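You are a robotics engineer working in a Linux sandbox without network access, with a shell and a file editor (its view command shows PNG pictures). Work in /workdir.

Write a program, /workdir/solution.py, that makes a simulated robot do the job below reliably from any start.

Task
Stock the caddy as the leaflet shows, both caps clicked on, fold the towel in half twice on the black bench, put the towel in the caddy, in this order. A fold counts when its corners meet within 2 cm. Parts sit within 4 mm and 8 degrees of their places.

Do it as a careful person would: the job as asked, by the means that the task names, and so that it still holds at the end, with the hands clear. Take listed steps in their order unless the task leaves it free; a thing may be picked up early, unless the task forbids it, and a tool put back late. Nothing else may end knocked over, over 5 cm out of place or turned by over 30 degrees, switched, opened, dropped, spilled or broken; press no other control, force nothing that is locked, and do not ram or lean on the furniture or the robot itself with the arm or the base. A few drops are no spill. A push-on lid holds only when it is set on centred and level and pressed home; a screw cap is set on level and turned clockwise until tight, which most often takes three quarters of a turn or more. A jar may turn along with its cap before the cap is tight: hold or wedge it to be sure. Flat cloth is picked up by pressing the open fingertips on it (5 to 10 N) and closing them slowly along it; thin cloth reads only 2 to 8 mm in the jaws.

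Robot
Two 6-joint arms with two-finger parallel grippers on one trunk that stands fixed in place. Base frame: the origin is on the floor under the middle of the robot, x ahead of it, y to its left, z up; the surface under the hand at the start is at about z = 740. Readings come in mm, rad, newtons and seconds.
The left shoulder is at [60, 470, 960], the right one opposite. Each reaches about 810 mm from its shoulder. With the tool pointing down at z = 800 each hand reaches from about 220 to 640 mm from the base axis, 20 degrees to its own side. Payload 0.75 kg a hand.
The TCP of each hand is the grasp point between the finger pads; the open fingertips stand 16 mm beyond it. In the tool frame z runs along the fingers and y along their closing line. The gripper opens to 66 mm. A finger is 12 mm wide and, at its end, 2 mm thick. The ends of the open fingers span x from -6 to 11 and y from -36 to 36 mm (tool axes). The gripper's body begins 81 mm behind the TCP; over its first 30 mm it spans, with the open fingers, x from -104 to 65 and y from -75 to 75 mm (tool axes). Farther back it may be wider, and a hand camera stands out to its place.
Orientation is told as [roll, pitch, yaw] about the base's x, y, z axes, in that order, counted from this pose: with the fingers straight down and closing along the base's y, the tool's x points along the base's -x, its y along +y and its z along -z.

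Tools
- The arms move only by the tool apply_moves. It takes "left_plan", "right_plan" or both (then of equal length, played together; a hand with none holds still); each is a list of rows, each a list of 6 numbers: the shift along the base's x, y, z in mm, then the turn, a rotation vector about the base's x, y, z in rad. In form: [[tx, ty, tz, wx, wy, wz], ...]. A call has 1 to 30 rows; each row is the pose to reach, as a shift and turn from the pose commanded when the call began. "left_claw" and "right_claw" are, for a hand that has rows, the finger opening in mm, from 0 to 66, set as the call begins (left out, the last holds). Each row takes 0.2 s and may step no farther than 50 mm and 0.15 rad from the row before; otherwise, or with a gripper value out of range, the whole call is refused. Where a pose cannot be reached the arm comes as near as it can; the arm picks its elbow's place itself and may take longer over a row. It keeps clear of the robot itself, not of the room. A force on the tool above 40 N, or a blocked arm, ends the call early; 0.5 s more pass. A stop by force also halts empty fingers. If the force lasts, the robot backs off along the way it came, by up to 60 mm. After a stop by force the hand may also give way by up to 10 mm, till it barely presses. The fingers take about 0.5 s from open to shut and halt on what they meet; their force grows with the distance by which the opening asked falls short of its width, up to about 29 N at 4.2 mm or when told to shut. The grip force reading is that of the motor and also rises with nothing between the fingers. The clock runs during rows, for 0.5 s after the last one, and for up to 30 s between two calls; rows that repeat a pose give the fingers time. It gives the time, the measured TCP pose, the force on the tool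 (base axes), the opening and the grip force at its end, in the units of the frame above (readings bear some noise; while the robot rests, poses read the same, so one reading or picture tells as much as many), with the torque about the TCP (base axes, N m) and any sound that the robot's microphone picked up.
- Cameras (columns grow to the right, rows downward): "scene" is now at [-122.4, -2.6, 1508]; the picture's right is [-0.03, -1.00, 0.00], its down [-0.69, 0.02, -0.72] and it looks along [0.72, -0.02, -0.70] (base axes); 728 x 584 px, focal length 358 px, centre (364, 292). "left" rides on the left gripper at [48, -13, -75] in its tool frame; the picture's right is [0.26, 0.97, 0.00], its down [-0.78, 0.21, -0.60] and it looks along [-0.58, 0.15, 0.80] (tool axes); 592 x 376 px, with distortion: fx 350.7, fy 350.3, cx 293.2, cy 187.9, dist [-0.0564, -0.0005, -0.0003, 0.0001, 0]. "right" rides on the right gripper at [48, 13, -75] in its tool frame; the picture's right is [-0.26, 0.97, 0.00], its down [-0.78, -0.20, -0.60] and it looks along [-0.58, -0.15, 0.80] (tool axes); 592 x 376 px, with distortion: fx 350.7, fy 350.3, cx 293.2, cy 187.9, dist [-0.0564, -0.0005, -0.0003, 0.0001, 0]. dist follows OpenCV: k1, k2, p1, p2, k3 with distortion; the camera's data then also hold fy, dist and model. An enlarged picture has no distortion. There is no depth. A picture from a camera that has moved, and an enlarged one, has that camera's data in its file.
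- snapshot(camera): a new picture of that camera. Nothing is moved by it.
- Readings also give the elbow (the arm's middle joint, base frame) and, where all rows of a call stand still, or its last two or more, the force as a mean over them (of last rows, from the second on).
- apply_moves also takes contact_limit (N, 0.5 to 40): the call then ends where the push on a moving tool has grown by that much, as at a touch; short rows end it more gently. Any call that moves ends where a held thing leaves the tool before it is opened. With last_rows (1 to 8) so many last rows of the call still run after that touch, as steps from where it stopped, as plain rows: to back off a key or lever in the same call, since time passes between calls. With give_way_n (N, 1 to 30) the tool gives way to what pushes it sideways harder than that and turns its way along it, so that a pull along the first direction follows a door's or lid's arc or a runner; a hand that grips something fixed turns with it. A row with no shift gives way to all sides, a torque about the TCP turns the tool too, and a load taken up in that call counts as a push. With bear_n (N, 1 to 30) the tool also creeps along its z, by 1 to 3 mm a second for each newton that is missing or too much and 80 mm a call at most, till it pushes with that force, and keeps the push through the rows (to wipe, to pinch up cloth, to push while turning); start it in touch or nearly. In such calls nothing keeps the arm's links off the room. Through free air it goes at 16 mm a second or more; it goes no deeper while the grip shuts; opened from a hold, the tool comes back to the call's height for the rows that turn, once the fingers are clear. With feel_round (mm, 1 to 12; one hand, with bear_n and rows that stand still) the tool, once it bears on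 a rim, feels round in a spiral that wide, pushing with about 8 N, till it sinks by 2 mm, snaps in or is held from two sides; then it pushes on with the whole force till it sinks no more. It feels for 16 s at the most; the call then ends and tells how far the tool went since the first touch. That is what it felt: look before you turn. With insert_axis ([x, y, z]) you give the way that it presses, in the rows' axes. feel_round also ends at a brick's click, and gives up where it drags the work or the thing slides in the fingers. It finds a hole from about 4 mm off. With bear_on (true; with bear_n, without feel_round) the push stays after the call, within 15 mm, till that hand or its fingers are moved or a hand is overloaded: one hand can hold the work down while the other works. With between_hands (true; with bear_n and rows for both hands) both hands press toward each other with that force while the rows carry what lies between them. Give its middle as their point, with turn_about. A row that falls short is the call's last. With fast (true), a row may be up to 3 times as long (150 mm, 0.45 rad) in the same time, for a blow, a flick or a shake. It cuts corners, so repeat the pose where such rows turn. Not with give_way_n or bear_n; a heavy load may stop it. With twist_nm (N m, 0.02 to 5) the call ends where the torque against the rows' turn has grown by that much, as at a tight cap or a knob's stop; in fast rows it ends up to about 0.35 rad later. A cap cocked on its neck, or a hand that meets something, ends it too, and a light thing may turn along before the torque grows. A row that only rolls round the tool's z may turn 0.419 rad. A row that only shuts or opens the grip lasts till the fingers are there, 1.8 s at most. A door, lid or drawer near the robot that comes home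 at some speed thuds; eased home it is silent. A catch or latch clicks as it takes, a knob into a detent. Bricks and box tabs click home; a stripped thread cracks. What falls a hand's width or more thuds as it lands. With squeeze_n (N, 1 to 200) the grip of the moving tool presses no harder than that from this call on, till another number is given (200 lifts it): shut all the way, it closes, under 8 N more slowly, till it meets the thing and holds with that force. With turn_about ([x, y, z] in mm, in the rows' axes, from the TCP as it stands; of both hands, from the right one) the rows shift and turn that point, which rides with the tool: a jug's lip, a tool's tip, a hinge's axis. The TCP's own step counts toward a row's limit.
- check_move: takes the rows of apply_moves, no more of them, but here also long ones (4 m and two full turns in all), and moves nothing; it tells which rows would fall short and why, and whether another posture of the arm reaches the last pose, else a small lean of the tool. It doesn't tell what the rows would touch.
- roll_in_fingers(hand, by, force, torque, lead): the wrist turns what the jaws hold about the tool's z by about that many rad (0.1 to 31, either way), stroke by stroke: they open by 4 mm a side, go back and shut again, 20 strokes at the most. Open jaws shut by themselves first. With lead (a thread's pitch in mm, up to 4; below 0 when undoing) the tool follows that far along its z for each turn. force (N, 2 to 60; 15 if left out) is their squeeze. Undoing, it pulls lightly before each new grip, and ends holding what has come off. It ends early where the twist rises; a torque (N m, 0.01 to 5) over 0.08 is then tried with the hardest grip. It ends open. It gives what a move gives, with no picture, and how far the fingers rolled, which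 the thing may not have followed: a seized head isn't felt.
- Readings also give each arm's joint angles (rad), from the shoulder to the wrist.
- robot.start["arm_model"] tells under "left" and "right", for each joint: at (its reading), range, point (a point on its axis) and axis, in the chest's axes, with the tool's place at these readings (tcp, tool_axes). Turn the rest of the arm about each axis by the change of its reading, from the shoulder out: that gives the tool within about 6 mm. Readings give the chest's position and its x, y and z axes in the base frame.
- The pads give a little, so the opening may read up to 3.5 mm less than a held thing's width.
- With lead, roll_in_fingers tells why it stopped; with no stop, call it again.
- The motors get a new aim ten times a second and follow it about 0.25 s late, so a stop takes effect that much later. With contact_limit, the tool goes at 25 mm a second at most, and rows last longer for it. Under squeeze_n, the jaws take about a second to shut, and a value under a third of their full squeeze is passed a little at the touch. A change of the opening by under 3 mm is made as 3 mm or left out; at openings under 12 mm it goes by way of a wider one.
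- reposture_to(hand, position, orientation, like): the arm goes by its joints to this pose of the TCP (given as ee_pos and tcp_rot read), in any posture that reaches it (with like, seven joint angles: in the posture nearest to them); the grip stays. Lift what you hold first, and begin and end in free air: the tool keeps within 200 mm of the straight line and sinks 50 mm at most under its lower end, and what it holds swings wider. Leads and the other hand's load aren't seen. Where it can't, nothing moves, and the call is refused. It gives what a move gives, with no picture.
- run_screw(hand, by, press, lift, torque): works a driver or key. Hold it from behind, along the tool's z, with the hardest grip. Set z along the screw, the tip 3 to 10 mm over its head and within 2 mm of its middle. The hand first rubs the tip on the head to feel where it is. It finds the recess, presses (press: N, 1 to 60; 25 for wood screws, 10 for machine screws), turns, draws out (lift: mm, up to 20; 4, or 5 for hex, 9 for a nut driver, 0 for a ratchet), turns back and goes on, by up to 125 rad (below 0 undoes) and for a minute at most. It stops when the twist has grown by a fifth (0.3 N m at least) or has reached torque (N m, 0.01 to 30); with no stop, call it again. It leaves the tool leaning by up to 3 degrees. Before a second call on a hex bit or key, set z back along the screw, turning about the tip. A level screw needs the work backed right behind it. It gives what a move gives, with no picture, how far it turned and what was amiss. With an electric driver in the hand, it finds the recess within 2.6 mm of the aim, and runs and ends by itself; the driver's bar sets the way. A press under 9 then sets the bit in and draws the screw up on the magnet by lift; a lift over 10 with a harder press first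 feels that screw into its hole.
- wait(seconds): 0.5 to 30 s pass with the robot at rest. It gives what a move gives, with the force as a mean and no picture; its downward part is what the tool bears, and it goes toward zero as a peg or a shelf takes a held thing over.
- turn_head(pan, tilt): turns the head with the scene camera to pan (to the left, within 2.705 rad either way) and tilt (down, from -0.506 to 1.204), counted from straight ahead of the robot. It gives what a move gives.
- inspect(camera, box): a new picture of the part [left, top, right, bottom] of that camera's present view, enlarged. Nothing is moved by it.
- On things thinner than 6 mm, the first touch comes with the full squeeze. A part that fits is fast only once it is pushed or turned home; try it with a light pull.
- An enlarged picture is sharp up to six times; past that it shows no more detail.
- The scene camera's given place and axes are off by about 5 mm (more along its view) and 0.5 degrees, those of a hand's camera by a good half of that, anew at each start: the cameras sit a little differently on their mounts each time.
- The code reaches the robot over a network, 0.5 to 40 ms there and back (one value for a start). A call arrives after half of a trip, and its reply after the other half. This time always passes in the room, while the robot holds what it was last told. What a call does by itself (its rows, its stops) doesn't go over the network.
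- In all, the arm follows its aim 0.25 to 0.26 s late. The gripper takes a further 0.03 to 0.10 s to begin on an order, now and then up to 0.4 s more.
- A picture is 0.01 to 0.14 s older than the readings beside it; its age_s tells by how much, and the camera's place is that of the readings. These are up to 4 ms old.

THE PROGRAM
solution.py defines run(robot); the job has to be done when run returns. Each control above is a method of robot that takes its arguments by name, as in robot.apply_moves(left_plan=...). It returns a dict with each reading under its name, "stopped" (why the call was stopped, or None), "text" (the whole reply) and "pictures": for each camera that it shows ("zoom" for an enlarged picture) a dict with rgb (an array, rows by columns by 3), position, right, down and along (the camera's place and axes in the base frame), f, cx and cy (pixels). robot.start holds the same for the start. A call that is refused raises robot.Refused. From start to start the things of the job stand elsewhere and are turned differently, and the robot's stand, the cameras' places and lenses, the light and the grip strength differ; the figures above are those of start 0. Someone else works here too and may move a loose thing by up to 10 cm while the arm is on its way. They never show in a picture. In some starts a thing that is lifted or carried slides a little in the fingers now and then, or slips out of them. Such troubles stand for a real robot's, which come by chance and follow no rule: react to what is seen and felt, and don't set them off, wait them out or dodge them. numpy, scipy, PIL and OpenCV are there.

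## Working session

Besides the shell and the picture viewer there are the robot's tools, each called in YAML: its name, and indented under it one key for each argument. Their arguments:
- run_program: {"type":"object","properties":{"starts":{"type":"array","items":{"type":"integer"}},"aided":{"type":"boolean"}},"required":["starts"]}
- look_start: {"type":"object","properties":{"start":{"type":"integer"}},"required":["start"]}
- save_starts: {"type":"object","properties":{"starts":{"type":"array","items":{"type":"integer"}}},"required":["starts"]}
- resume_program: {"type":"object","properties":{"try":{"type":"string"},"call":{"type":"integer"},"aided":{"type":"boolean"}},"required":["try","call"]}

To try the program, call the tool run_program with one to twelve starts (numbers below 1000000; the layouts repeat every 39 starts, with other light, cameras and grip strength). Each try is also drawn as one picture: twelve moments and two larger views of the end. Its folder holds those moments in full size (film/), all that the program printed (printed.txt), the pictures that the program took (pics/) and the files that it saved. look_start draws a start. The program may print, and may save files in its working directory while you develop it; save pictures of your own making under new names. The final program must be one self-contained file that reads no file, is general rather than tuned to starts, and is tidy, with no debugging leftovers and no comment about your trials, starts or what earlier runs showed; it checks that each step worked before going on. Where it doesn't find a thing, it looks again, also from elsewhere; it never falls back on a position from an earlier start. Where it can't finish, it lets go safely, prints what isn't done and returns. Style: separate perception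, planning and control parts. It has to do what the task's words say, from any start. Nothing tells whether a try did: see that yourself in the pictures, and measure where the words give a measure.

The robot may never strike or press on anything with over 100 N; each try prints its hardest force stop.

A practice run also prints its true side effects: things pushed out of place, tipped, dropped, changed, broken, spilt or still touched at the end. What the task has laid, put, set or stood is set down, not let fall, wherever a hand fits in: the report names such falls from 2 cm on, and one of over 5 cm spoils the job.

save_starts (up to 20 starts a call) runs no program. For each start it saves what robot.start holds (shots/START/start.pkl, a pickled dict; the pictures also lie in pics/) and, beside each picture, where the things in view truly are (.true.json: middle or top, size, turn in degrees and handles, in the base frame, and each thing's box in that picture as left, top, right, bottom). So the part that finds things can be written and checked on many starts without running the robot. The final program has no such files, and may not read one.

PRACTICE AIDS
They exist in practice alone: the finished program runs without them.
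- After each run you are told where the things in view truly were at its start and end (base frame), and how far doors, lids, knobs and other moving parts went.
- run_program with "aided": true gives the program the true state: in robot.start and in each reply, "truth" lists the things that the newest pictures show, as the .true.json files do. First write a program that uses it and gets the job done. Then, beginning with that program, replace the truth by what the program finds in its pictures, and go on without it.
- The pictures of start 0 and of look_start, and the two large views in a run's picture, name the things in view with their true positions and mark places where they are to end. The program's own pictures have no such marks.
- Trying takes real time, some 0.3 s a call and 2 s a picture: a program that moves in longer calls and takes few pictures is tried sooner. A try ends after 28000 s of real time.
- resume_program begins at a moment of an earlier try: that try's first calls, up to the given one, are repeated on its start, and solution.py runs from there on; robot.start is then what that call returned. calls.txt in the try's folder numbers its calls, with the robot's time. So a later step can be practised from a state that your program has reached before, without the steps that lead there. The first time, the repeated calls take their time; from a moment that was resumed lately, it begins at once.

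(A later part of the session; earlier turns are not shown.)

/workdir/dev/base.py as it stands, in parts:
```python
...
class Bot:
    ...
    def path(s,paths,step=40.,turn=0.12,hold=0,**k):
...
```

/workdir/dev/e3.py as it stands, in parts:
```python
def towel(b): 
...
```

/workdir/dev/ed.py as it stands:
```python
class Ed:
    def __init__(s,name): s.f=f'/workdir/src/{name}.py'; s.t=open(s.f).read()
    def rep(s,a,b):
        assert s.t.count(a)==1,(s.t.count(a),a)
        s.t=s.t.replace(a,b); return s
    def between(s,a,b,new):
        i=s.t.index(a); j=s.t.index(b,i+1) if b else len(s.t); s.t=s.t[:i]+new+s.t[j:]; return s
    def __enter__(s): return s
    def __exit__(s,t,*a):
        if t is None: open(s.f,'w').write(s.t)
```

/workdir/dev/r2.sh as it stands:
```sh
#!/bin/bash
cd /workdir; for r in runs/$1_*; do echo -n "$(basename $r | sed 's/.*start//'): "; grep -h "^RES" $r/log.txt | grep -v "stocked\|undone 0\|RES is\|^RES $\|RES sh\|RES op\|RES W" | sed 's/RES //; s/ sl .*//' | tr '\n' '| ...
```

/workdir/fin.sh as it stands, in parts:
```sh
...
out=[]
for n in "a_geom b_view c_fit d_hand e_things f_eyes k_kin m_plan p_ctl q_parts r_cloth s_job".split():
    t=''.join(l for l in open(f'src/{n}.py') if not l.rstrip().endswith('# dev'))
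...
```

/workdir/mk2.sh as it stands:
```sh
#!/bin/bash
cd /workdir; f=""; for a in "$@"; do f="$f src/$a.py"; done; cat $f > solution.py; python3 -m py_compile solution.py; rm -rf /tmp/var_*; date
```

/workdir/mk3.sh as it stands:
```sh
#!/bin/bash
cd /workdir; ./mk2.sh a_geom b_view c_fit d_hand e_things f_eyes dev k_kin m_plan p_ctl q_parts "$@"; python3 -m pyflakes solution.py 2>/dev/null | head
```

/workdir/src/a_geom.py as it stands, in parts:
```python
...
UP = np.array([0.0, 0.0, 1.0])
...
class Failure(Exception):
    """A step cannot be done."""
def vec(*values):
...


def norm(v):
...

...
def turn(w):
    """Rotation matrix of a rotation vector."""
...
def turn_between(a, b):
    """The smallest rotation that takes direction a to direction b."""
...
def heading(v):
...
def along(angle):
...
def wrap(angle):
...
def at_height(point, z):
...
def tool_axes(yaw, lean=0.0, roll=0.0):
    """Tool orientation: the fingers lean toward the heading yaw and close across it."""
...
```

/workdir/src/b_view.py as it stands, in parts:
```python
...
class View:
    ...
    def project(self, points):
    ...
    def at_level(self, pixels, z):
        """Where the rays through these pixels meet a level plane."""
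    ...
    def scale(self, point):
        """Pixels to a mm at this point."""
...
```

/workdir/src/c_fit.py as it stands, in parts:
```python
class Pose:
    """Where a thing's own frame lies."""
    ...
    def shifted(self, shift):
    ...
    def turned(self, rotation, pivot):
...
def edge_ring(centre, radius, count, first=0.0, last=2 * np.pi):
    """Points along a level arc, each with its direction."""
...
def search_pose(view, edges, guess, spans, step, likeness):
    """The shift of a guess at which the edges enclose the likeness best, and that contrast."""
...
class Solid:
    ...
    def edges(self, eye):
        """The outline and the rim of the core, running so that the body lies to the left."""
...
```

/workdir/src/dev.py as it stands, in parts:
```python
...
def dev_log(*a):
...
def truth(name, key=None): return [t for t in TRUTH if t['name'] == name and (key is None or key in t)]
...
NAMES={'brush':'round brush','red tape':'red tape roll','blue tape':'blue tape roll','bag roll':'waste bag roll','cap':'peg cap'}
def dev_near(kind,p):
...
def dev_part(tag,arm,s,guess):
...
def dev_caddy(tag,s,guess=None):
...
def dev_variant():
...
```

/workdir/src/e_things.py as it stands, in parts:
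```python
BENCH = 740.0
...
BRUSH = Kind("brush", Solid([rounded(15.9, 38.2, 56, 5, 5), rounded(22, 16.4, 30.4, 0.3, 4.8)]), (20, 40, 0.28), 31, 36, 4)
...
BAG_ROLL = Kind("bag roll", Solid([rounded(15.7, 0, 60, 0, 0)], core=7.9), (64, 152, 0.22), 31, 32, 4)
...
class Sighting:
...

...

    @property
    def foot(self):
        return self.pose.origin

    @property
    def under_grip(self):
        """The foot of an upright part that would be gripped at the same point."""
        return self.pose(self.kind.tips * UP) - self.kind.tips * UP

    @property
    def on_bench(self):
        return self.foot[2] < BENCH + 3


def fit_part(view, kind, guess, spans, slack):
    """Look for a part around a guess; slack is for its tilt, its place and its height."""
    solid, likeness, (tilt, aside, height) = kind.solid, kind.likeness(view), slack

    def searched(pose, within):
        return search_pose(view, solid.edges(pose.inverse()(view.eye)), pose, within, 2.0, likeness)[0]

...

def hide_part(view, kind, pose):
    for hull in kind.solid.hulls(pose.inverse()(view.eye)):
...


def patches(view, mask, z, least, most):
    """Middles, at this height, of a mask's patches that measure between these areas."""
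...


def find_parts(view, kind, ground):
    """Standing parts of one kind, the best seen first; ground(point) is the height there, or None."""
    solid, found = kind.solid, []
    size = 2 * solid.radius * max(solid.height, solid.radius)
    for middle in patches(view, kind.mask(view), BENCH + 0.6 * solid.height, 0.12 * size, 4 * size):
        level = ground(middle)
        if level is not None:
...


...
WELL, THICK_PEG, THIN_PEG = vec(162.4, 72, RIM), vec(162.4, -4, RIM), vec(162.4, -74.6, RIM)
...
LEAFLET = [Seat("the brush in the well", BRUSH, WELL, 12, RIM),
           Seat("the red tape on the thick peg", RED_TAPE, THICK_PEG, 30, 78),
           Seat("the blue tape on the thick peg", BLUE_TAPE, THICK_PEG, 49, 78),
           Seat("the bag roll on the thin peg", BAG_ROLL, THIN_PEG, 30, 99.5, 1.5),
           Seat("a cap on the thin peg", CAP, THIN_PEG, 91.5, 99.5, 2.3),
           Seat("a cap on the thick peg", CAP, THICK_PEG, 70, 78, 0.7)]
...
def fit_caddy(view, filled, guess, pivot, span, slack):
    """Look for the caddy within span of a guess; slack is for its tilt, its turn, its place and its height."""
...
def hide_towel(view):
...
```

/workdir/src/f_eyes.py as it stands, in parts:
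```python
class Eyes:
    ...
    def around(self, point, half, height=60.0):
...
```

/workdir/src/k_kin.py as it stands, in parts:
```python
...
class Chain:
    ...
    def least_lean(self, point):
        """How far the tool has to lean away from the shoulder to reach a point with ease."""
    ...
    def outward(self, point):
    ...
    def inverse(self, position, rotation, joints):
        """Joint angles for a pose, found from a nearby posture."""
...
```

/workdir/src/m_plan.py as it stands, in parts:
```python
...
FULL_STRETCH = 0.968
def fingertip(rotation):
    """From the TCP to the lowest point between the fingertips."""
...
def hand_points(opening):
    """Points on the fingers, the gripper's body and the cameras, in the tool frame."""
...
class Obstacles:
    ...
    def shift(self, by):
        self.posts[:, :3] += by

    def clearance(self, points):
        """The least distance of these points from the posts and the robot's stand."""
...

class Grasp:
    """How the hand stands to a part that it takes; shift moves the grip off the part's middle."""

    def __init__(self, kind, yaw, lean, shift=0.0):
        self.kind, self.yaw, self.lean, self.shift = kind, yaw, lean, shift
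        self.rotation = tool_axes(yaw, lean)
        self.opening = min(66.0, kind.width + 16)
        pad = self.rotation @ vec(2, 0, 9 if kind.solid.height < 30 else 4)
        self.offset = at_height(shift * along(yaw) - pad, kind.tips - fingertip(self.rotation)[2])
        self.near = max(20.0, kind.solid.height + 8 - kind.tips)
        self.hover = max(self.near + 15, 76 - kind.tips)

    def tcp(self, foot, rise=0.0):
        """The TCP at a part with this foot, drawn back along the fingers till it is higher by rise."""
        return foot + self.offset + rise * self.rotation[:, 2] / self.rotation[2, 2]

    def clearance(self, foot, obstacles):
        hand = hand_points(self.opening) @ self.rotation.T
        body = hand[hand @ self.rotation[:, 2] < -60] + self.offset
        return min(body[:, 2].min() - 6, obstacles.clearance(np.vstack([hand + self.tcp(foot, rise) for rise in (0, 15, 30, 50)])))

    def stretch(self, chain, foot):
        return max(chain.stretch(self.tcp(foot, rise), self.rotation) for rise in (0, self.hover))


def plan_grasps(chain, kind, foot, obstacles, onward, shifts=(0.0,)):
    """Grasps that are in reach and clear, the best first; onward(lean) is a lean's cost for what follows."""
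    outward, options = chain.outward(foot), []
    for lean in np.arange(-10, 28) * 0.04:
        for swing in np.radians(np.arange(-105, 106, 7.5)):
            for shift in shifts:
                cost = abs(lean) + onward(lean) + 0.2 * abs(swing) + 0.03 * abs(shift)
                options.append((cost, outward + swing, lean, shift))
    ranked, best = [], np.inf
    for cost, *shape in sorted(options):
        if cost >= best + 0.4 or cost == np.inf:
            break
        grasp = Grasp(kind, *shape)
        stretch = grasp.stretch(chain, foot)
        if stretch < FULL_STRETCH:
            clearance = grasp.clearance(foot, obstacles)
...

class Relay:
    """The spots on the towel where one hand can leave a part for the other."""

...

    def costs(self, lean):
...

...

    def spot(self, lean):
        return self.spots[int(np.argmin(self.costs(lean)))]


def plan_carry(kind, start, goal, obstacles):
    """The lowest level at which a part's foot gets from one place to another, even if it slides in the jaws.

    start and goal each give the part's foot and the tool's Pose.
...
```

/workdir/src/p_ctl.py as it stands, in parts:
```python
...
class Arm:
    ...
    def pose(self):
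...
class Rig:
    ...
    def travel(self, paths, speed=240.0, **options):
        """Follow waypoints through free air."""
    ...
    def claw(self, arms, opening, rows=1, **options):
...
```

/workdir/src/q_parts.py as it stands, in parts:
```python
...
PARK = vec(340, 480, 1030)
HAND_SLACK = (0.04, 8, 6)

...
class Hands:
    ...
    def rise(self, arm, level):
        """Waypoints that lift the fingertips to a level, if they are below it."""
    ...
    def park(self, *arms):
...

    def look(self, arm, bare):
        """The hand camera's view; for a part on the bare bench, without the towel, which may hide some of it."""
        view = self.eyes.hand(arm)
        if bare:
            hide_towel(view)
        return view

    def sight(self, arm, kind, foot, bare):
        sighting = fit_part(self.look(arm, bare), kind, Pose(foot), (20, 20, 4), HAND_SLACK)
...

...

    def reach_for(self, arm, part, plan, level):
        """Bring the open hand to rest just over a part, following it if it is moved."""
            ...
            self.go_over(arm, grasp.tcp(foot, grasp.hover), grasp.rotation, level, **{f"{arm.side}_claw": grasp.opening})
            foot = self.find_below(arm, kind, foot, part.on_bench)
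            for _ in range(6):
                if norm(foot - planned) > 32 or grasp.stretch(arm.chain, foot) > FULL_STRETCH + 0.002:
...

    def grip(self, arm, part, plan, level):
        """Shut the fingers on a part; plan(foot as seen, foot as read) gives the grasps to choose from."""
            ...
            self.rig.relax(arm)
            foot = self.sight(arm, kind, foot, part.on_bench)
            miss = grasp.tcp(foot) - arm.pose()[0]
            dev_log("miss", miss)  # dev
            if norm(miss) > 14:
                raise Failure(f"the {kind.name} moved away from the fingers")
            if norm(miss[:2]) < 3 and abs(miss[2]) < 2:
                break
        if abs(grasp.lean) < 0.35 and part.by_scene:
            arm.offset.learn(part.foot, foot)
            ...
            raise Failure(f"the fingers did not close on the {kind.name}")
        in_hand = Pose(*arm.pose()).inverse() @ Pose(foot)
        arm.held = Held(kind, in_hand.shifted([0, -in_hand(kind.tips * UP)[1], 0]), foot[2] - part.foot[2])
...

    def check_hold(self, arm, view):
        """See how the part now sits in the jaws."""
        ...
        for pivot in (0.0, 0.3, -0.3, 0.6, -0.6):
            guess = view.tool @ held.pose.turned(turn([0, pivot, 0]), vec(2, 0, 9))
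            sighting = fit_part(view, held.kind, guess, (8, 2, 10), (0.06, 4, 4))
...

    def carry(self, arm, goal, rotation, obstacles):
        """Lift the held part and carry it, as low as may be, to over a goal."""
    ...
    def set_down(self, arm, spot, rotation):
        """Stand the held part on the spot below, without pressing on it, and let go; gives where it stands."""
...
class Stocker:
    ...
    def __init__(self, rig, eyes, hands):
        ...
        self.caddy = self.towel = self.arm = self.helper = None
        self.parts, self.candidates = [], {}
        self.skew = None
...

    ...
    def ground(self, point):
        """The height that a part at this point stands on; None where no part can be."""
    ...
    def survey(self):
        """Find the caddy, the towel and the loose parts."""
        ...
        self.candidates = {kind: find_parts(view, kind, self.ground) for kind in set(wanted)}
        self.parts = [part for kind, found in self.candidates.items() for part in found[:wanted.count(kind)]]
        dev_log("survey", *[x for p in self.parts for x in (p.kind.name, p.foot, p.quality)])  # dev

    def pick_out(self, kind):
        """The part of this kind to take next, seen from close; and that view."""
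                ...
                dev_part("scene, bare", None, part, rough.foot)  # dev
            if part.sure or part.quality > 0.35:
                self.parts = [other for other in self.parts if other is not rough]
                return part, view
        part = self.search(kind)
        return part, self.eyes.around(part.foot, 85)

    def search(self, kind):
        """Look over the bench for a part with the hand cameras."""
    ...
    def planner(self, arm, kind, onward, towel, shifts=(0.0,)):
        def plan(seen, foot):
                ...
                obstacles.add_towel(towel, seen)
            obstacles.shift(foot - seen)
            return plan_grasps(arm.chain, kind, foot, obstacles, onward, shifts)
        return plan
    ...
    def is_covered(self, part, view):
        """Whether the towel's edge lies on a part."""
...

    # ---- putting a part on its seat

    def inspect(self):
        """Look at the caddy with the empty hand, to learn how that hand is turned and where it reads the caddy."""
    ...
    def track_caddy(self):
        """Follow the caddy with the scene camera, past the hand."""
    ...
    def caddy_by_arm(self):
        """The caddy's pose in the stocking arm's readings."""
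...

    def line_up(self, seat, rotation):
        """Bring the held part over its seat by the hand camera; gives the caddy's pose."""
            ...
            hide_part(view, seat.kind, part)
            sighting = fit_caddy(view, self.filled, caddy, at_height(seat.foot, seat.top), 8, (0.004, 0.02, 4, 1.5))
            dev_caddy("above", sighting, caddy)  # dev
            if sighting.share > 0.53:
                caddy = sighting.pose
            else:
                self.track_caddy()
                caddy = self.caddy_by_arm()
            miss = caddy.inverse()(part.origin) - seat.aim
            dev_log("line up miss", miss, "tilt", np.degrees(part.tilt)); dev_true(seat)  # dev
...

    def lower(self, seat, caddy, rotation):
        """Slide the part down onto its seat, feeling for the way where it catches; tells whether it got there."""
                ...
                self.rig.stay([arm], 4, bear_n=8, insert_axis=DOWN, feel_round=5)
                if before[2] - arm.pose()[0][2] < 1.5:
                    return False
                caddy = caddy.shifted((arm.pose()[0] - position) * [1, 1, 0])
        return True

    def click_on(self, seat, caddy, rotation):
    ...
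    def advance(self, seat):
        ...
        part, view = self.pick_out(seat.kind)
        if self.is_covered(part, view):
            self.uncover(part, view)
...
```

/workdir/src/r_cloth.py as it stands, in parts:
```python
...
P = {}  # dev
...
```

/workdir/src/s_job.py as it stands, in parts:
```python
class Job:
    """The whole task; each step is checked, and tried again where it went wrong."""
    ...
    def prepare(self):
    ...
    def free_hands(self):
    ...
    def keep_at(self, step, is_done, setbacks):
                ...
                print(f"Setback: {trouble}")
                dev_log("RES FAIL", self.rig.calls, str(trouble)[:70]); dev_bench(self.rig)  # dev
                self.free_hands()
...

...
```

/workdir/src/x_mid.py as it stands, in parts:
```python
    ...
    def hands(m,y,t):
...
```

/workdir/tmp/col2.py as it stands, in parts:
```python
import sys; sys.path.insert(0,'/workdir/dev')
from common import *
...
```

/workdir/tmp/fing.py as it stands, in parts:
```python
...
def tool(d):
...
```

```bash
cd /workdir && mkdir -p bak/v1 && cp src/*.py bak/v1/ && python3 - <<'E'
import sys; sys.path.insert(0,'/workdir/dev')
from ed import Ed
with Ed('e_things') as e:
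    e.between('    @property\n    def under_grip','    @property\n    def on_bench','''    @property
    def fallen(self):
        return self.pose.tilt > 0.3

    @property
    def rest(self):
        """The axes with which the part rests."""
        return self.pose.axes if self.fallen else np.eye(3)

    def aligned(self, axis, pivot):
        """The foot that the part would have if it were turned about a pivot to point along an axis."""
        return self.pose.turned(turn_between(self.pose.axes[:, 2], axis), pivot).origin

    def reversed(self):
        """The same sighting, the part's top taken for its foot."""
        other = copy.copy(self)
        other.pose = self.pose @ Pose(self.kind.solid.height * UP, turn([np.pi, 0, 0]))
        return other

''')
    e.rep('''def hide_part(view, kind, pose):''','''def fit_fallen(view, kind, middle, rests):
    """Look for a part that has fallen over near a point; each rest is a tilt and its middle's height then."""
    solid, likeness, tried = kind.solid, kind.likeness(view), []
    for tilt, height in rests:
        centre = view.at_level(view.project(middle), height)
        for angle in np.radians(np.arange(0, 360, 20)):
            axes = turn(tilt * np.cross(UP, along(angle)))
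            guess = Pose(centre - axes @ solid.middle, axes)
            tried.append(search_pose(view, solid.edges(guess.inverse()(view.eye)), guess, (21, 21, 0), 3.0, likeness))
    tried.sort(key=lambda found: -found[1])
    return max((fit_part(view, kind, pose, (4, 4, 0), (0.03, 6, 0.5)) for pose, _ in tried[:5]),
               key=lambda sighting: sighting.quality)


def hide_part(view, kind, pose):''')
    e.rep('''def find_parts(view, kind, ground):
    """Standing parts of one kind, the best seen first; ground(point) is the height there, or None."""
    solid, found = kind.solid, []
    size = 2 * solid.radius * max(solid.height, solid.radius)
    for middle in patches(view, kind.mask(view), BENCH + 0.6 * solid.height, 0.12 * size, 4 * size):
''','''def find_parts(view, kind, ground):
    """Standing parts of one kind, the best seen first; ground(point) is the height there, or None."""
    solid, found = kind.solid, []
    for middle in patches(view, kind):
''')
    e.between('def patches(','def find_parts','''def patches(view, kind):
    """Middles of the patches that have about this kind's colour and size."""
    size = 2 * kind.solid.radius * max(kind.solid.height, kind.solid.radius)
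    mask = cv2.morphologyEx(np.uint8(kind.mask(view) & (view.hidden == 0)), cv2.MORPH_OPEN, np.ones((3, 3), np.uint8))
    _, _, stats, centres = cv2.connectedComponentsWithStats(mask)
    middles = view.at_level(centres[1:] + 0.5, BENCH + 0.6 * kind.solid.height)
    return [middle for middle, area in zip(middles, stats[1:, cv2.CC_STAT_AREA])
            if 0.12 * size < area / view.scale(middle) ** 2 < 4 * size]


''')
with Ed('m_plan') as e:
    e.between('class Grasp:','class Relay:','''class Grasp:
    """How the hand stands to a part that rests with the given axes. Yaw and lean are counted as if
    the part stood upright; shift moves the grip off its middle."""

    def __init__(self, kind, yaw, lean, shift=0.0, rest=np.eye(3)):
        self.kind, self.yaw, self.lean, self.shift, self.cost = kind, yaw, lean, shift, 0.0
        tall, upright = kind.solid.height > 30, tool_axes(yaw, lean)
        pad = upright @ vec(2, 0, 4 if tall else 9)
        self.rotation = rest @ upright
        self.offset = rest @ at_height(shift * along(yaw) - pad, kind.tips - fingertip(upright)[2])
        self.opening = min(66.0, kind.width + (22 if tall else 16))
        self.floor = min(0.0, *((cloud @ rest[2]).min() for cloud in kind.solid.clouds))
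        self.near = 44.0 if rest[2, 2] < 0.9 else max(20.0, kind.solid.height + 8 - kind.tips)
        self.hover = max(self.near + 15, 76 - kind.tips)

    def tcp(self, foot, rise=0.0):
        """The TCP at a part with this foot, drawn back along the fingers till it is higher by rise."""
        return foot + self.offset + rise * self.rotation[:, 2] / self.rotation[2, 2]

    def clearance(self, foot, obstacles):
        points = hand_points(self.opening)
        hand = points @ self.rotation.T
        heights = hand[:, 2] + self.offset[2] - self.floor
        if heights.min() < 3:
            return 0.0
        swept = np.vstack([hand + self.tcp(foot, rise) for rise in (0, 15, 30, 50)])
        return min(heights[points[:, 2] < -60].min() - 6, obstacles.clearance(swept))

    def stretch(self, chain, foot):
        return max(chain.stretch(self.tcp(foot, rise), self.rotation) for rise in (0, self.hover))


def rank_grasps(chain, kind, pose, obstacles, options):
    """Of options, each a cost, a yaw, a lean and a shift: the grasps that are in reach and clear, the best first."""
    grasps, best = [], np.inf
    for cost, *shape in sorted(options):
        if cost >= best + 0.4 or cost == np.inf:
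            break
        grasp = Grasp(kind, *shape, pose.axes)
        stretch = grasp.stretch(chain, pose.origin)
        clearance = grasp.clearance(pose.origin, obstacles) if stretch < FULL_STRETCH else 0.0
        if clearance > 2:
            grasp.cost = cost + 0.006 * max(0.0, 14 - clearance) ** 2 + 8 * max(0.0, stretch - 0.95)
            grasps.append(grasp)
            best = min(best, grasp.cost)
    return sorted(grasps, key=lambda grasp: grasp.cost)


def plan_grasps(chain, kind, foot, obstacles, onward, shifts=(0.0,)):
    """Grasps of a standing part; onward(lean) is a lean's cost for what follows."""
    options = [(abs(lean) + onward(lean) + 0.2 * abs(swing) + 0.03 * abs(shift), chain.outward(foot) + swing, lean, shift)
               for lean in np.arange(-10, 28) * 0.04 for swing in np.radians(np.arange(-105, 106, 7.5)) for shift in shifts]
    return rank_grasps(chain, kind, Pose(foot), obstacles, options)


def plan_side_grasps(chain, kind, pose, obstacles, leans):
    """Grasps of a fallen part, with one of these leans for when it stands again."""
    options = []
    for lean in leans:
        for yaw in np.radians(np.arange(0, 360, 6)):
            _, closing, fingers = (pose.axes @ tool_axes(yaw, lean)).T
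            tilt, swing = np.arccos(-fingers[2]), wrap(heading(closing) - np.pi / 2 - chain.outward(pose.origin))
            if tilt < 1.1 and abs(swing) < 2.2:
                cost = tilt ** 2 + lean ** 2 + 1.5 * abs(closing[2]) + 0.2 * abs(swing)
                options += [(cost + 0.02 * shift, yaw, lean, -np.sign(lean) * shift) for shift in (0, 4, 8)]
    return rank_grasps(chain, kind, pose, obstacles, options)


def plan_standing(arm, kind, spots, obstacles):
    """For each lean at which the arm can stand a part on one of these spots: that spot, and the tool's axes."""
    places = {}
    for lean in np.arange(-16, 19) * 0.06:
        for spot in spots:
            options = [(abs(swing), arm.chain.outward(spot) + swing, lean, 0.0) for swing in np.arange(-4, 5) * 0.45]
            grasps = [grasp for grasp in rank_grasps(arm.chain, kind, Pose(spot), obstacles, options) if grasp.cost < 2]
            if grasps:
                places[lean] = spot, grasps[0].rotation
                break
    return places


''')
with Ed('q_parts') as e:
    e.between('    def sight(self','    def reach_for','''    def sight(self, view, part, guess, spans):
        """The foot of a part near a guess, or None. A standing part's seeming tilt is the hand's, and is taken out."""
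        sighting = fit_part(view, part.kind, Pose(guess, part.rest), spans, HAND_SLACK)
        dev_part("sight", None, sighting, guess)  # dev
        pivot = sighting.pose(part.kind.tips * UP) if part.fallen else view.tool(PADS)
        return sighting.aligned(part.rest[:, 2], pivot) if sighting.sure else None

    def find_below(self, arm, part, foot):
        """The foot of the part nearest to where it is expected."""
        view = self.look(arm, part)
        leeway = 3 + 18 * (1 - view.tool.axes[2, 2] ** 2)
        guesses = [foot] + [other.foot for other in find_parts(view, part.kind, lambda point: foot[2])]
        for guess in sorted(guesses, key=lambda guess: norm(guess - foot)):
            found = self.sight(view, part, guess, (24, 24, leeway + 1))
            if found is not None and norm(found - foot) < 130:
                return at_height(found, foot[2] + np.clip(found[2] - foot[2], -leeway, leeway))
        raise Failure(f"the {part.kind.name} is not where it was")

''')
    e.rep('''    def look(self, arm, bare):''','''    def look(self, arm, part):''').rep('''        if bare:
            hide_towel(view)''','''        if part.on_bench:
            hide_towel(view)''')
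    e.rep('''            foot = self.find_below(arm, kind, foot, part.on_bench)
            for _''','''            foot = self.find_below(arm, part, foot)
            for _''').rep('self.find_below(arm, kind, foot, part.on_bench)','self.find_below(arm, part, foot)')
    e.rep('''            foot = self.sight(arm, kind, foot, part.on_bench)
            miss = grasp.tcp(foot) - arm.pose()[0]
            dev_log("miss", miss)  # dev
            if norm(miss) > 14:
                raise Failure(f"the {kind.name} moved away from the fingers")
''','''            foot = self.sight(self.look(arm, part), part, foot, (20, 20, 4))
            if foot is None or norm(grasp.tcp(foot) - arm.pose()[0]) > 14:
                raise Failure(f"the {kind.name} moved away from the fingers")
            miss = grasp.tcp(foot) - arm.pose()[0]
            dev_log("miss", miss)  # dev
''')
    e.rep('if abs(grasp.lean) < 0.35 and part.by_scene:','if abs(grasp.lean) < 0.35 and part.by_scene and not part.fallen:')
    e.rep('in_hand = Pose(*arm.pose()).inverse() @ Pose(foot)','in_hand = Pose(*arm.pose()).inverse() @ Pose(foot, part.rest)')
    e.rep('turn([0, pivot, 0]), vec(2, 0, 9))','turn([0, pivot, 0]), PADS)')
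    e.rep('HAND_SLACK = (0.04, 8, 6)','PADS = vec(2, 0, 9)\nHAND_SLACK = (0.04, 8, 6)')
    e.rep('''        self.parts, self.candidates = [], {}''','''        self.parts, self.candidates, self.patches = [], {}, {}''')
    e.rep('''        self.parts = [part for kind, found''','''        self.patches = {kind: patches(view, kind) for kind in set(wanted)}
        self.parts = [part for kind, found''')
    e.rep('''            if part.sure or part.quality > 0.35:
                self.parts = [other for other in self.parts if other is not rough]
                return part, view
        part = self.search(kind)
        return part, self.eyes.around(part.foot, 85)
''','''            if part.share < 0.8:
                part = self.lying(view, kind, rough.pose(kind.solid.middle), part.quality + 0.15) or part
            if part.sure or part.quality > 0.35:
                self.parts = [other for other in self.parts if other is not rough]
                return part, view
        for middle in [middle for middle in self.patches[kind] if self.ground(middle) is not None][:5]:
            view = self.eyes.around(at_height(middle, BENCH), 85)
            part = self.lying(view, kind, middle, 0.45)
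            if part:
                self.parts = [other for other in self.parts if other.kind is not kind]
                return part, view
        part = self.search(kind)
        return part, self.eyes.around(part.foot, 85)

    def lying(self, view, kind, middle, quality):
        """A part that lies on its side near this point, or leans in the well, if it is seen that well."""
        level = self.ground(middle) or BENCH
        rests = [(np.pi / 2, level + kind.solid.radius)]
        if kind is BRUSH:
            rests.append((1.8, level + 20))
            rests += [(tilt, BENCH + 46) for tilt in (0.4, 0.6, 0.8) if norm(middle - self.caddy(WELL)) < 45]
        part = fit_fallen(view, kind, middle, rests)
        dev_fallen(part)  # dev
        return part if part.sure and part.quality > quality else None
''')
    e.rep('''    # ---- putting a part on its seat
''','''    def stand_up(self, part):
        """Take a fallen part across its axis, turn it upright and stand it on the towel."""
        kind, obstacles, options = part.kind, self.obstacles(), []
        for arm in self.rig.arms.values():
            relay = Relay(arm, self.arm, self.towel, obstacles)
            places = plan_standing(arm, kind, relay.handy(), obstacles)
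            for end in [part] + [part.reversed()] * bool(kind.solid.core):
                grasps = plan_side_grasps(arm.chain, kind, end.pose, obstacles, places)
                options += [(grasp.cost, arm, end, places) for grasp in grasps[:1]]
        if not options:
            raise Failure(f"the fallen {kind.name} is out of reach")
        _, arm, part, places = min(options, key=lambda option: option[0])

        def plan(seen, foot):
            return plan_side_grasps(arm.chain, kind, Pose(foot, part.rest), self.obstacles().shift(foot - seen), places)

        spot, rotation = places[self.hands.grip(arm, part, plan, BENCH + 125).lean]
        goal = at_height(arm.offset(spot), spot[2])
        dev_log("stand at", goal, rotation[:, 2])  # dev
        self.rig.travel({arm: [(arm.pose()[0] + 25 * UP, arm.pose()[1])]}, 100)
        self.hands.carry(arm, goal, rotation, obstacles)
        self.hands.set_down(arm, goal, rotation)
        self.hands.park(arm)

    # ---- putting a part on its seat
''')
    e.rep('''        if self.is_covered(part, view):''','''        if part.fallen:
            self.stand_up(part)
        elif self.is_covered(part, view):''')
    e.rep('''            obstacles.shift(foot - seen)
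            return plan_grasps(arm.chain, kind, foot, obstacles, onward, shifts)''','''            return plan_grasps(arm.chain, kind, foot, obstacles.shift(foot - seen), onward, shifts)''')
    # line-up and lowering
    e.rep('''            sighting = fit_caddy(view, self.filled, caddy, at_height(seat.foot, seat.top), 8, (0.004, 0.02, 4, 1.5))
            dev_caddy("above", sighting, caddy)  # dev
            if sighting.share > 0.53:
                caddy = sighting.pose
            else:
                self.track_caddy()
                caddy = self.caddy_by_arm()
''','''            dev_dump("lu", view=view, filled=self.filled, seat=seat, caddy=caddy, prior=self.caddy_by_arm(), part=part)  # dev
            caddy = self.caddy_below(view, seat, caddy)
''')
    e.rep('''    def line_up(self, seat, rotation):''','''    def caddy_below(self, view, seat, guess):
        """The caddy's pose in the hand camera's view. Where little of it shows, it may only be found near its known place."""
        known, pivot = self.caddy_by_arm(), at_height(seat.foot, seat.top)
        for start, span in ((guess, 8), (known, 0)):
            sighting = fit_caddy(view, self.filled, start, pivot, span, (0.004, 0.02, 4, 1.5))
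            dev_caddy("above", sighting, known)  # dev
            near = norm((sighting.pose(pivot) - known(pivot))[:2]) < 5
            if sighting.share > 0.53 and (near or sighting.share * sighting.seen > 85):
                return sighting.pose
        self.track_caddy()
        return self.caddy_by_arm()

    def line_up(self, seat, rotation):''')
    e.rep('''                if before[2] - arm.pose()[0][2] < 1.5:
                    return False
                caddy = caddy.shifted((arm.pose()[0] - position) * [1, 1, 0])
        return True
''','''                if before[2] - arm.pose()[0][2] < 1.5 or self.held_pose().tilt > 0.12:
                    return False
                caddy = caddy.shifted((arm.pose()[0] - position) * [1, 1, 0])
        part = self.held_pose()
        dev_log("lowered", caddy.inverse()(part.origin) - seat.foot, part.tilt)  # dev
        return part.tilt < 0.12 and caddy.inverse()(part.origin)[2] < seat.foot[2] + 9
''')
    e.rep('''    def lower(self, seat''','''    def held_pose(self):
        return self.hands.check_hold(self.arm, self.eyes.hand(self.arm, self.skew))

    def lower(self, seat''')
with Ed('m_plan') as e:
    e.rep('''        self.posts[:, :3] += by
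''','''        self.posts[:, :3] += by
        return self
''')
    e.rep('''        return self.spots[int(np.argmin(self.costs(lean)))]
''','''        return self.spots[int(np.argmin(self.costs(lean)))]

    def handy(self):
        """A few spots, ever nearer to the giver."""
        return [self.spot(lean) for lean in (1.0, 0.2, 0.0, -0.3)]
''')
open('/workdir/src/dev.py','a').write('''def dev_dump(tag,**k):
    import types
    v=k['view']; P_=lambda p:(p.origin,p.axes); t=truth('caddy','top'); seat=k['seat']; f,tilt=dev_near(seat.kind,k['part'].origin)
    d=dict(eye=v.eye,axes=v.axes,focal=v.focal,centre=v.centre,bend=v.bend,size=v.size,rgb=v.rgb.astype(np.float16),hidden=v.hidden>0,filled=[LEAFLET.index(s) for s in k['filled']],seat=LEAFLET.index(seat),caddy=P_(k['caddy']),prior=P_(k['prior']),part=P_(k['part']),true=t,foot=f)
    if seat.kind is BRUSH: os.makedirs(tag,exist_ok=True); pickle.dump(d,open(f'{tag}/{len(os.listdir(tag)):02d}.pkl','wb'))
def dev_fallen(s):
    T=truth(NAMES[s.kind.name],'centre'); c=s.pose(s.kind.solid.middle); t=min(T,key=lambda t:norm(np.array(t['centre'])-c),default=None)
    dev_log('fallen',s.kind.name,c,'axis',s.pose.axes[:,2],'q',s.share,s.contrast,s.seen,*(('true',t['centre'],t['tilt']) if t else ()))
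''')
E
grep -n "patches(" src/[a-s]_*.py; cat src/x_k.py; cat src/x_j.py
```

```text
src/e_things.py:120:def patches(view, kind):
src/e_things.py:133:    for middle in patches(view, kind):
src/q_parts.py:241:        self.patches = {kind: patches(view, kind) for kind in set(wanted)}
CL=[0]
def clear2(rig):
    L=rig.left; k=0
    rig.call('snapshot',camera='scene')
    for t in sorted([t for t in TRUTH if 'size' in t and 'centre' in t and t['name'] in NAMES.values()],key=lambda t:-t['size'][2]):
        c=np.array(t['centre'])
        if 270<c[0]<570 and c[1]<435:
            r=tool_axes(0); g=at_height(c,740+max(22,t['size'][2]-15)); h=vec(345+60*CL[0],515-0*CL[0],g[2]+1); k+=1; CL[0]+=1
            rig.follow({L:[(g+90*UP,r),(g,r)]},left_claw=66,speed=240); rig.claw([L],0,2)
            rig.follow({L:[(g+75*UP,r),(h+75*UP,r),(h,r)]},speed=240); rig.claw([L],66,1); rig.move(L,h+80*UP,speed=240)
    return k
def run(robot):
    dev_variant()
    END_PINCH.least=STACK_PINCH.least=1.5
    job=Job(robot); rig,st,fo=job.rig,job.stocker,job.folder
    for a in rig.arms.values(): rig.anchor(a)
    for _ in range(4):
        if not clear2(rig): break
    job.prepare(); t=fo.see()[0]; C=dev_corners(); d=at_height(C.mean(0)-np.mean([t.corner(a,b) for a in(1,-1) for b in(1,-1)],0),0)
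    for a in rig.arms.values(): a.offset.learn(t.middle,t.middle+d)
    T=truth('caddy','top')
    if T: st.arm.offset.learn(st.caddy.origin,at_height(T[0]['top'],740))
    steps=[("the towel's first fold", fo.advance, lambda: fo.folds >= 1, 1),("the towel's second fold", fo.advance, lambda: fo.folds >= 2, 1),("the towel in the caddy", fo.advance, lambda: fo.stowed, 1)][:P.get('n',3)]
    while steps and job.keep_at(*steps[0][1:]):
        dev_step(steps[0][0], job); steps.pop(0)
def rep2(tag,out):
    H=dev_corners(); R=np.array([np.cross(UP,out),out,UP]); R[0]*=-1
    dev_log('RES',tag,dev_spread(H),((H-H[1])@R.T)[[0,2,3],:2].round())
def job(rig,st,fo,t):
    fo.swivel(t,np.pi); t=fo.see(4); rep2('TW',-along(np.pi/2)); dev_log('PICW',rig.calls)
    fo.stow(t); t=fo.see(4,744); rep2('T',-along(np.pi/2)); dev_log('PIC3',rig.calls)
```

```bash
cd /workdir && cat > src/x_t.py <<'E'
def tip_over(job, kind, rng):
    st,rig,hands=job.stocker,job.rig,job.hands
    st.survey(); part,_=st.pick_out(kind)
    if part.fallen: return
    arm=min(rig.arms.values(),key=lambda a:a.chain.least_lean(part.foot)+rng.uniform(0,0.3))
    g=hands.grip(arm,part,st.planner(arm,kind,lambda l:0.0,st.towel),BENCH+125)
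    obs=st.obstacles()
    for _ in range(2000):
        goal=vec(rng.uniform(300,640),rng.uniform(-480,330),BENCH); lv=st.ground(goal)
        lean=min(g.lean+0.95,1.15) if g.lean<0.4 else g.lean-0.9
        r=tool_axes(arm.chain.outward(goal)+rng.uniform(-1.9,1.9),lean)
        if lv is None or lv>BENCH+20: continue
        goal[2]=lv+22; tcp=arm.held.tcp(goal,r)
        if arm.chain.stretch(tcp+40*UP,r)<0.95 and norm((goal-arm.chain.shoulder)[:2])>330 and obs.clearance(hand_points(60)@r.T+tcp)>10 and obs.clearance(goal+edge_ring(-10*UP,45,12)[:,:3])>5: break
    p,a=arm.pose(); rig.travel({arm:[(at_height(p,900),a),(at_height(tcp,900),r),(tcp,r)]},200); rig.claw([arm],66,2); arm.held=None
    rig.travel({arm:[(tcp-60*r[:,2]+30*UP,r)]},150); hands.park(arm)
def run(robot):
    dev_variant()
    job=Job(robot); rig,st=job.rig,job.stocker
    job.prepare(); st.inspect(); rng=np.random.default_rng(int(abs(st.towel.middle[0]*1000)))
    for kind in P.get('kinds',[BAG_ROLL,BRUSH,BAG_ROLL,BRUSH]):
        try:
            tip_over(job,kind,rng)
        except job.troubles as e: dev_log('RES tipfail',str(e)[:40]); job.free_hands()
        for k in range(4):
            try:
                st.survey(); T=truth(NAMES[kind.name],'centre')
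                dev_log('RES',kind.name[:3],*([int(x) for x in (*T[0]['centre'],T[0]['tilt'])] if T else ()))
                if T and T[0]['tilt']<10: break
                if k==3: break
                part,_=st.pick_out(kind)
                if not part.fallen: dev_log('RES NOTFALLEN',rig.calls); break
                st.stand_up(part)
            except job.troubles as e: dev_log('RES FAIL',rig.calls,str(e)[:50]); job.free_hands()
E
./mk3.sh r_cloth x_v s_job x_t
```

```text
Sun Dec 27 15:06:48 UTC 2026
```

run_program:
  starts: [1,6,18,23,27,37]
  aided: true

```text
start 1: the program ran to its end; ended at 232 s after 181 calls; force stops 0; side effects: none; picture: runs/069_start1/film.png
truly, at the start (base frame, mm): round brush middle [244.0, 275.0, 768.0], turned 168.0 degrees; red tape roll middle [540.0, 407.0, 749.0], turned -113.0 degrees; blue tape roll middle [335.0, 242.0, 749.0], turned -109.0 degrees; waste bag roll middle [310.0, 405.0, 770.0], turned 28.0 degrees; peg cap middle [614.0, 235.0, 748.0], turned -56.0 degrees; peg cap middle [620.0, 350.0, 748.0], turned 21.0 degrees; towel middle [419.0, -24.0, 743.0], its own corners [[274.0, 190.0, 743.0], [261.0, -212.0, 743.0], [557.0, -231.0, 743.0], [571.0, 170.0, 743.0]], 100% lying open; black bench top [514.0, -30.0, 740.0], turned 0.0 degrees; caddy top [360.0, -375.0, 744.0], turned -90.0 degrees; caddy middle [398.0, -375.0, 790.0], turned -90.0 degrees
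truly, at the end (base frame, mm): round brush middle [333.0, 74.0, 773.0], turned -153.0 degrees; red tape roll middle [540.0, 407.0, 749.0], turned -113.0 degrees; blue tape roll middle [335.0, 242.0, 749.0], turned -109.0 degrees; waste bag roll middle [392.0, 13.0, 775.0], turned 113.0 degrees; peg cap middle [614.0, 235.0, 748.0], turned -56.0 degrees; peg cap middle [620.0, 350.0, 748.0], turned 21.0 degrees; towel middle [419.0, -24.0, 743.0], its own corners [[274.0, 190.0, 743.0], [261.0, -212.0, 743.0], [557.0, -231.0, 743.0], [571.0, 170.0, 743.0]], 100% lying open; black bench top [514.0, -30.0, 740.0], turned 0.0 degrees; caddy top [360.0, -375.0, 744.0], turned -90.0 degrees; caddy middle [398.0, -375.0, 790.0], turned -90.0 degrees; leaflet middle [713.0, -358.0, 873.0], turned -93.0 degrees

start 6: the program ran to its end; ended at 424 s after 298 calls; force stops 0; side effects: none; picture: runs/069_start6/film.png
truly, at the start (base frame, mm): round brush middle [699.0, 375.0, 768.0], turned -165.0 degrees; red tape roll middle [469.0, 461.0, 749.0], turned -81.0 degrees; blue tape roll middle [371.0, 435.0, 749.0], turned -178.0 degrees; waste bag roll middle [388.0, 283.0, 770.0], turned -157.0 degrees; peg cap middle [521.0, 365.0, 748.0], turned -179.0 degrees; peg cap middle [519.0, 273.0, 748.0], turned -126.0 degrees; towel middle [546.0, 5.0, 743.0], its own corners [[395.0, 214.0, 743.0], [394.0, -188.0, 743.0], [691.0, -198.0, 743.0], [691.0, 204.0, 743.0]], 100% lying open; black bench top [664.0, -30.0, 740.0], turned 0.0 degrees; caddy top [510.0, -375.0, 744.0], turned -90.0 degrees
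truly, at the end (base frame, mm): red tape roll middle [469.0, 461.0, 749.0], turned -81.0 degrees; blue tape roll middle [371.0, 435.0, 749.0], turned -178.0 degrees; waste bag roll middle [458.0, 69.0, 775.0], turned 3.0 degrees; peg cap middle [521.0, 365.0, 748.0], turned -179.0 degrees; peg cap middle [519.0, 273.0, 748.0], turned -126.0 degrees; towel middle [547.0, 5.0, 743.0], its own corners [[395.0, 214.0, 743.0], [394.0, -188.0, 743.0], [691.0, -198.0, 743.0], [691.0, 204.0, 743.0]], 100% lying open; black bench top [664.0, -30.0, 740.0], turned 0.0 degrees; caddy top [510.0, -375.0, 744.0], turned -90.0 degrees; caddy middle [548.0, -375.0, 790.0], turned -90.0 degrees

start 18: the program ran to its end; ended at 401 s after 298 calls; force stops 0; side effects: none; picture: runs/069_start18/film.png
truly, at the start (base frame, mm): round brush middle [349.0, 470.0, 768.0], turned -139.0 degrees; red tape roll middle [593.0, 269.0, 749.0], turned 174.0 degrees; blue tape roll middle [245.0, 227.0, 749.0], turned 11.0 degrees; waste bag roll middle [318.0, 216.0, 770.0], turned 42.0 degrees; peg cap middle [566.0, 190.0, 748.0], turned -123.0 degrees; peg cap middle [321.0, 313.0, 748.0], turned -5.0 degrees; towel middle [389.0, -21.0, 743.0], its own corners [[237.0, 188.0, 743.0], [238.0, -215.0, 743.0], [535.0, -224.0, 743.0], [534.0, 179.0, 743.0]], 100% lying open; black bench top [514.0, -30.0, 740.0], turned 0.0 degrees; caddy top [360.0, -375.0, 744.0], turned -90.0 degrees; caddy middle [398.0, -375.0, 790.0], turned -90.0 degrees; leaflet middle [721.0, -337.0, 873.0], turned -91.0 degrees
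truly, at the end (base frame, mm): round brush middle [356.0, 16.0, 773.0], turned -84.0 degrees; red tape roll middle [593.0, 269.0, 749.0], turned 174.0 degrees; blue tape roll middle [245.0, 227.0, 749.0], turned 11.0 degrees; waste bag roll middle [470.0, 210.0, 756.0], turned -108.0 degrees; peg cap middle [566.0, 190.0, 748.0], turned -123.0 degrees; peg cap middle [321.0, 313.0, 748.0], turned -5.0 degrees; towel middle [389.0, -21.0, 743.0], its own corners [[237.0, 188.0, 743.0], [238.0, -215.0, 743.0], [535.0, -224.0, 743.0], [533.0, 179.0, 743.0]], 100% lying open; black bench top [514.0, -30.0, 740.0], turned 0.0 degrees; caddy top [360.0, -375.0, 744.0], turned -90.0 degrees; caddy middle [398.0, -375.0, 790.0], turned -90.0 degrees; leaflet middle [721.0, -337.0, 873.0], turned -91.0 degrees

start 23: the program ran to its end; ended at 378 s after 276 calls; force stops 0; side effects: none; picture: runs/069_start23/film.png
truly, at the start (base frame, mm): round brush middle [291.0, 258.0, 768.0], turned -108.0 degrees; red tape roll middle [744.0, 230.0, 749.0], turned -55.0 degrees; blue tape roll middle [450.0, 245.0, 749.0], turned 56.0 degrees; waste bag roll middle [440.0, 438.0, 770.0], turned -33.0 degrees; peg cap middle [629.0, 247.0, 748.0], turned -99.0 degrees; peg cap middle [562.0, 209.0, 748.0], turned -4.0 degrees; towel middle [432.0, -39.0, 743.0], its own corners [[295.0, 180.0, 743.0], [267.0, -221.0, 743.0], [563.0, -251.0, 743.0], [590.0, 150.0, 743.0]], 100% lying open; black bench top [564.0, -30.0, 740.0], turned 0.0 degrees; caddy top [410.0, -375.0, 744.0], turned -90.0 degrees; caddy middle [448.0, -375.0, 790.0], turned -90.0 degrees
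truly, at the end (base frame, mm): round brush middle [536.0, 244.0, 768.0], turned -176.0 degrees; red tape roll middle [744.0, 230.0, 749.0], turned -55.0 degrees; blue tape roll middle [450.0, 245.0, 749.0], turned 56.0 degrees; waste bag roll middle [560.0, -16.0, 761.0], turned -122.0 degrees; peg cap middle [629.0, 247.0, 748.0], turned -99.0 degrees; peg cap middle [562.0, 209.0, 748.0], turned -5.0 degrees; towel middle [432.0, -39.0, 743.0], its own corners [[295.0, 180.0, 743.0], [267.0, -221.0, 743.0], [563.0, -251.0, 743.0], [590.0, 150.0, 743.0]], 100% lying open; black bench top [564.0, -30.0, 740.0], turned 0.0 degrees; caddy top [410.0, -375.0, 744.0], turned -90.0 degrees; caddy middle [448.0, -375.0, 790.0], turned -90.0 degrees

start 27: the program ran to its end; ended at 240 s after 186 calls; force stops 0; side effects: none; picture: runs/069_start27/film.png
truly, at the start (base frame, mm): round brush middle [417.0, 453.0, 768.0], turned -120.0 degrees; red tape roll middle [681.0, 152.0, 749.0], turned -125.0 degrees; blue tape roll middle [342.0, 334.0, 749.0], turned 35.0 degrees; waste bag roll middle [481.0, 223.0, 770.0], turned -109.0 degrees; peg cap middle [618.0, 357.0, 748.0], turned 127.0 degrees; peg cap middle [593.0, 235.0, 748.0], turned -39.0 degrees; towel middle [470.0, -26.0, 743.0], its own corners [[329.0, 191.0, 743.0], [309.0, -211.0, 743.0], [605.0, -236.0, 743.0], [625.0, 166.0, 743.0]], 100% lying open; black bench top [614.0, -30.0, 740.0], turned 0.0 degrees; caddy top [460.0, -375.0, 744.0], turned -90.0 degrees
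truly, at the end (base frame, mm): round brush middle [399.0, 50.0, 773.0], turned 35.0 degrees; red tape roll middle [681.0, 152.0, 749.0], turned -125.0 degrees; blue tape roll middle [342.0, 334.0, 749.0], turned 35.0 degrees; waste bag roll middle [373.0, -25.0, 775.0], turned 108.0 degrees; peg cap middle [618.0, 357.0, 748.0], turned 127.0 degrees; peg cap middle [593.0, 235.0, 748.0], turned -39.0 degrees; towel middle [470.0, -26.0, 743.0], its own corners [[330.0, 191.0, 743.0], [309.0, -211.0, 743.0], [605.0, -236.0, 743.0], [623.0, 166.0, 743.0]], 100% lying open; black bench top [614.0, -30.0, 740.0], turned 0.0 degrees; caddy top [460.0, -375.0, 744.0], turned -90.0 degrees; caddy middle [498.0, -375.0, 790.0], turned -90.0 degrees

start 37: the program ran to its end; ended at 488 s after 376 calls; force stops 0; side effects: none; picture: runs/069_start37/film.png
truly, at the start (base frame, mm): round brush middle [358.0, 423.0, 768.0], turned 113.0 degrees; red tape roll middle [572.0, 416.0, 749.0], turned 31.0 degrees; blue tape roll middle [478.0, 237.0, 749.0], turned -101.0 degrees; waste bag roll middle [501.0, 487.0, 770.0], turned -97.0 degrees; peg cap middle [356.0, 302.0, 748.0], turned 112.0 degrees; peg cap middle [563.0, 286.0, 748.0], turned -41.0 degrees; towel middle [516.0, -44.0, 743.0], its own corners [[365.0, 166.0, 743.0], [363.0, -236.0, 743.0], [660.0, -247.0, 743.0], [662.0, 154.0, 743.0]], 100% lying open; black bench top [614.0, -30.0, 740.0], turned 0.0 degrees; caddy top [460.0, -375.0, 744.0], turned -90.0 degrees; caddy middle [498.0, -375.0, 790.0], turned -90.0 degrees
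truly, at the end (base frame, mm): round brush middle [527.0, -35.0, 764.0], turned 83.0 degrees; red tape roll middle [572.0, 416.0, 749.0], turned 31.0 degrees; blue tape roll middle [478.0, 237.0, 749.0], turned -101.0 degrees; waste bag roll middle [413.0, 375.0, 756.0], turned -99.0 degrees; peg cap middle [356.0, 302.0, 748.0], turned 112.0 degrees; peg cap middle [563.0, 286.0, 748.0], turned -41.0 degrees; towel middle [516.0, -44.0, 743.0], its own corners [[366.0, 166.0, 743.0], [363.0, -236.0, 743.0], [660.0, -247.0, 743.0], [662.0, 154.0, 743.0]], 100% lying open; black bench top [614.0, -30.0, 740.0], turned 0.0 degrees; caddy top [460.0, -375.0, 744.0], turned -90.0 degrees; caddy middle [498.0, -375.0, 790.0], turned -90.0 degrees
```

```bash
cd /workdir && dev/r2.sh 069
```

```text
1: RES|bag 375 275 755 90|bag 309 -157 775 180|NOTFALLEN 57|bru 405 291 761 93|bru 320 -23 773 0|bag 458 -94 760 90|bag 392 13 775 0|bru 528 -35 765 93|bru 333 74 773 0|
18: RES|bag 470 210 756 90|FAIL 58 the bag roll is not to be seen|bag 470 210 756 90|FAIL 84 the bag roll is not to be seen|bag 470 210 756 90|FAIL 110 the bag roll is not to be seen|bag 470 210 756 90|bru 356 88 764 100|bru 299 -168 773 0|tipfail the bag roll is not to be seen|bag 470 210 756 90|FAIL 207 the bag roll is not to be seen|bag 470 210 756 90|FAIL 233 the bag roll is not to be seen|bag 470 210 756 90|FAIL 259 the bag roll is not to be seen|bag 470 210 756 90|bru 375 84 764 100|FAIL 294  9 (right hand|bru 356 16 773 0|
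23: RES|bag 560 -16 761 90|FAIL 57 the bag roll is not to be seen|bag 560 -16 761 90|FAIL 83 the bag roll is not to be seen|bag 560 -16 761 90|FAIL 109 the bag roll is not to be seen|bag 560 -16 761 90|bru 536 244 768 180|FAIL 132 the brush is not where it was|bru 536 244 768 180|FAIL 138 the brush is not where it was|bru 536 244 768 180|FAIL 144 the brush is not where it was|bru 536 244 768 180|tipfail the bag roll is not to be seen|bag 560 -16 761 90|FAIL 199 the bag roll is not to be seen|bag 560 -16 761 90|FAIL 225 the bag roll is not to be seen|bag 560 -16 761 90|FAIL 251 the bag roll is not to be seen|bag 560 -16 761 90|bru 536 244 768 180|FAIL 261 the brush is not where it was|bru 536 244 768 180|FAIL 267 the brush is not where it was|bru 536 244 768 180|FAIL 273 the brush is not where it was|bru 536 244 768 180|
27: RES|bag 472 122 760 90|bag 374 -23 775 0|bru 400 277 761 93|bru 387 63 773 0|bag 419 -105 760 90|bag 373 -25 775 0|bru 461 147 764 101|bru 399 50 773 0|
37: RES|bag 411 359 756 90|FAIL 58 the bag roll is not to be seen|bag 411 359 756 90|FAIL 83 the bag roll is not to be seen|bag 411 359 756 90|FAIL 109 the bag roll is not to be seen|bag 411 359 756 90|bru 324 194 761 104|bru 442 -113 773 0|tipfail the bag roll is not to be seen|bag 413 375 756 90|FAIL 210 the bag roll is not to be seen|bag 413 375 756 90|FAIL 235 the bag roll is not to be seen|bag 413 375 756 90|FAIL 260 the bag roll is not to be seen|bag 413 375 756 90|bru 527 -35 764 101|FAIL 313 the brush is not to be seen|bru 527 -35 764 101|FAIL 342 the brush is not to be seen|bru 527 -35 764 101|FAIL 374 the brush is not to be seen|bru 527 -35 764 101|
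6: RES|bag 589 167 761 90|bag 458 69 775 0|bru 161 -150 67 93|FAIL 98 the brush is not to be seen|bru 161 -150 67 93|FAIL 124 the brush is not to be seen|bru 161 -150 67 93|FAIL 149 the brush is not to be seen|bru 161 -150 67 93|bag 609 142 760 90|bag 458 69 775 0|tipfail the brush is not to be seen|bru 161 -150 67 93|FAIL 241 the brush is not to be seen|bru 161 -150 67 93|FAIL 270 the brush is not to be seen|bru 161 -150 67 93|FAIL 296 the brush is not to be seen|bru 161 -150 67 93|
```

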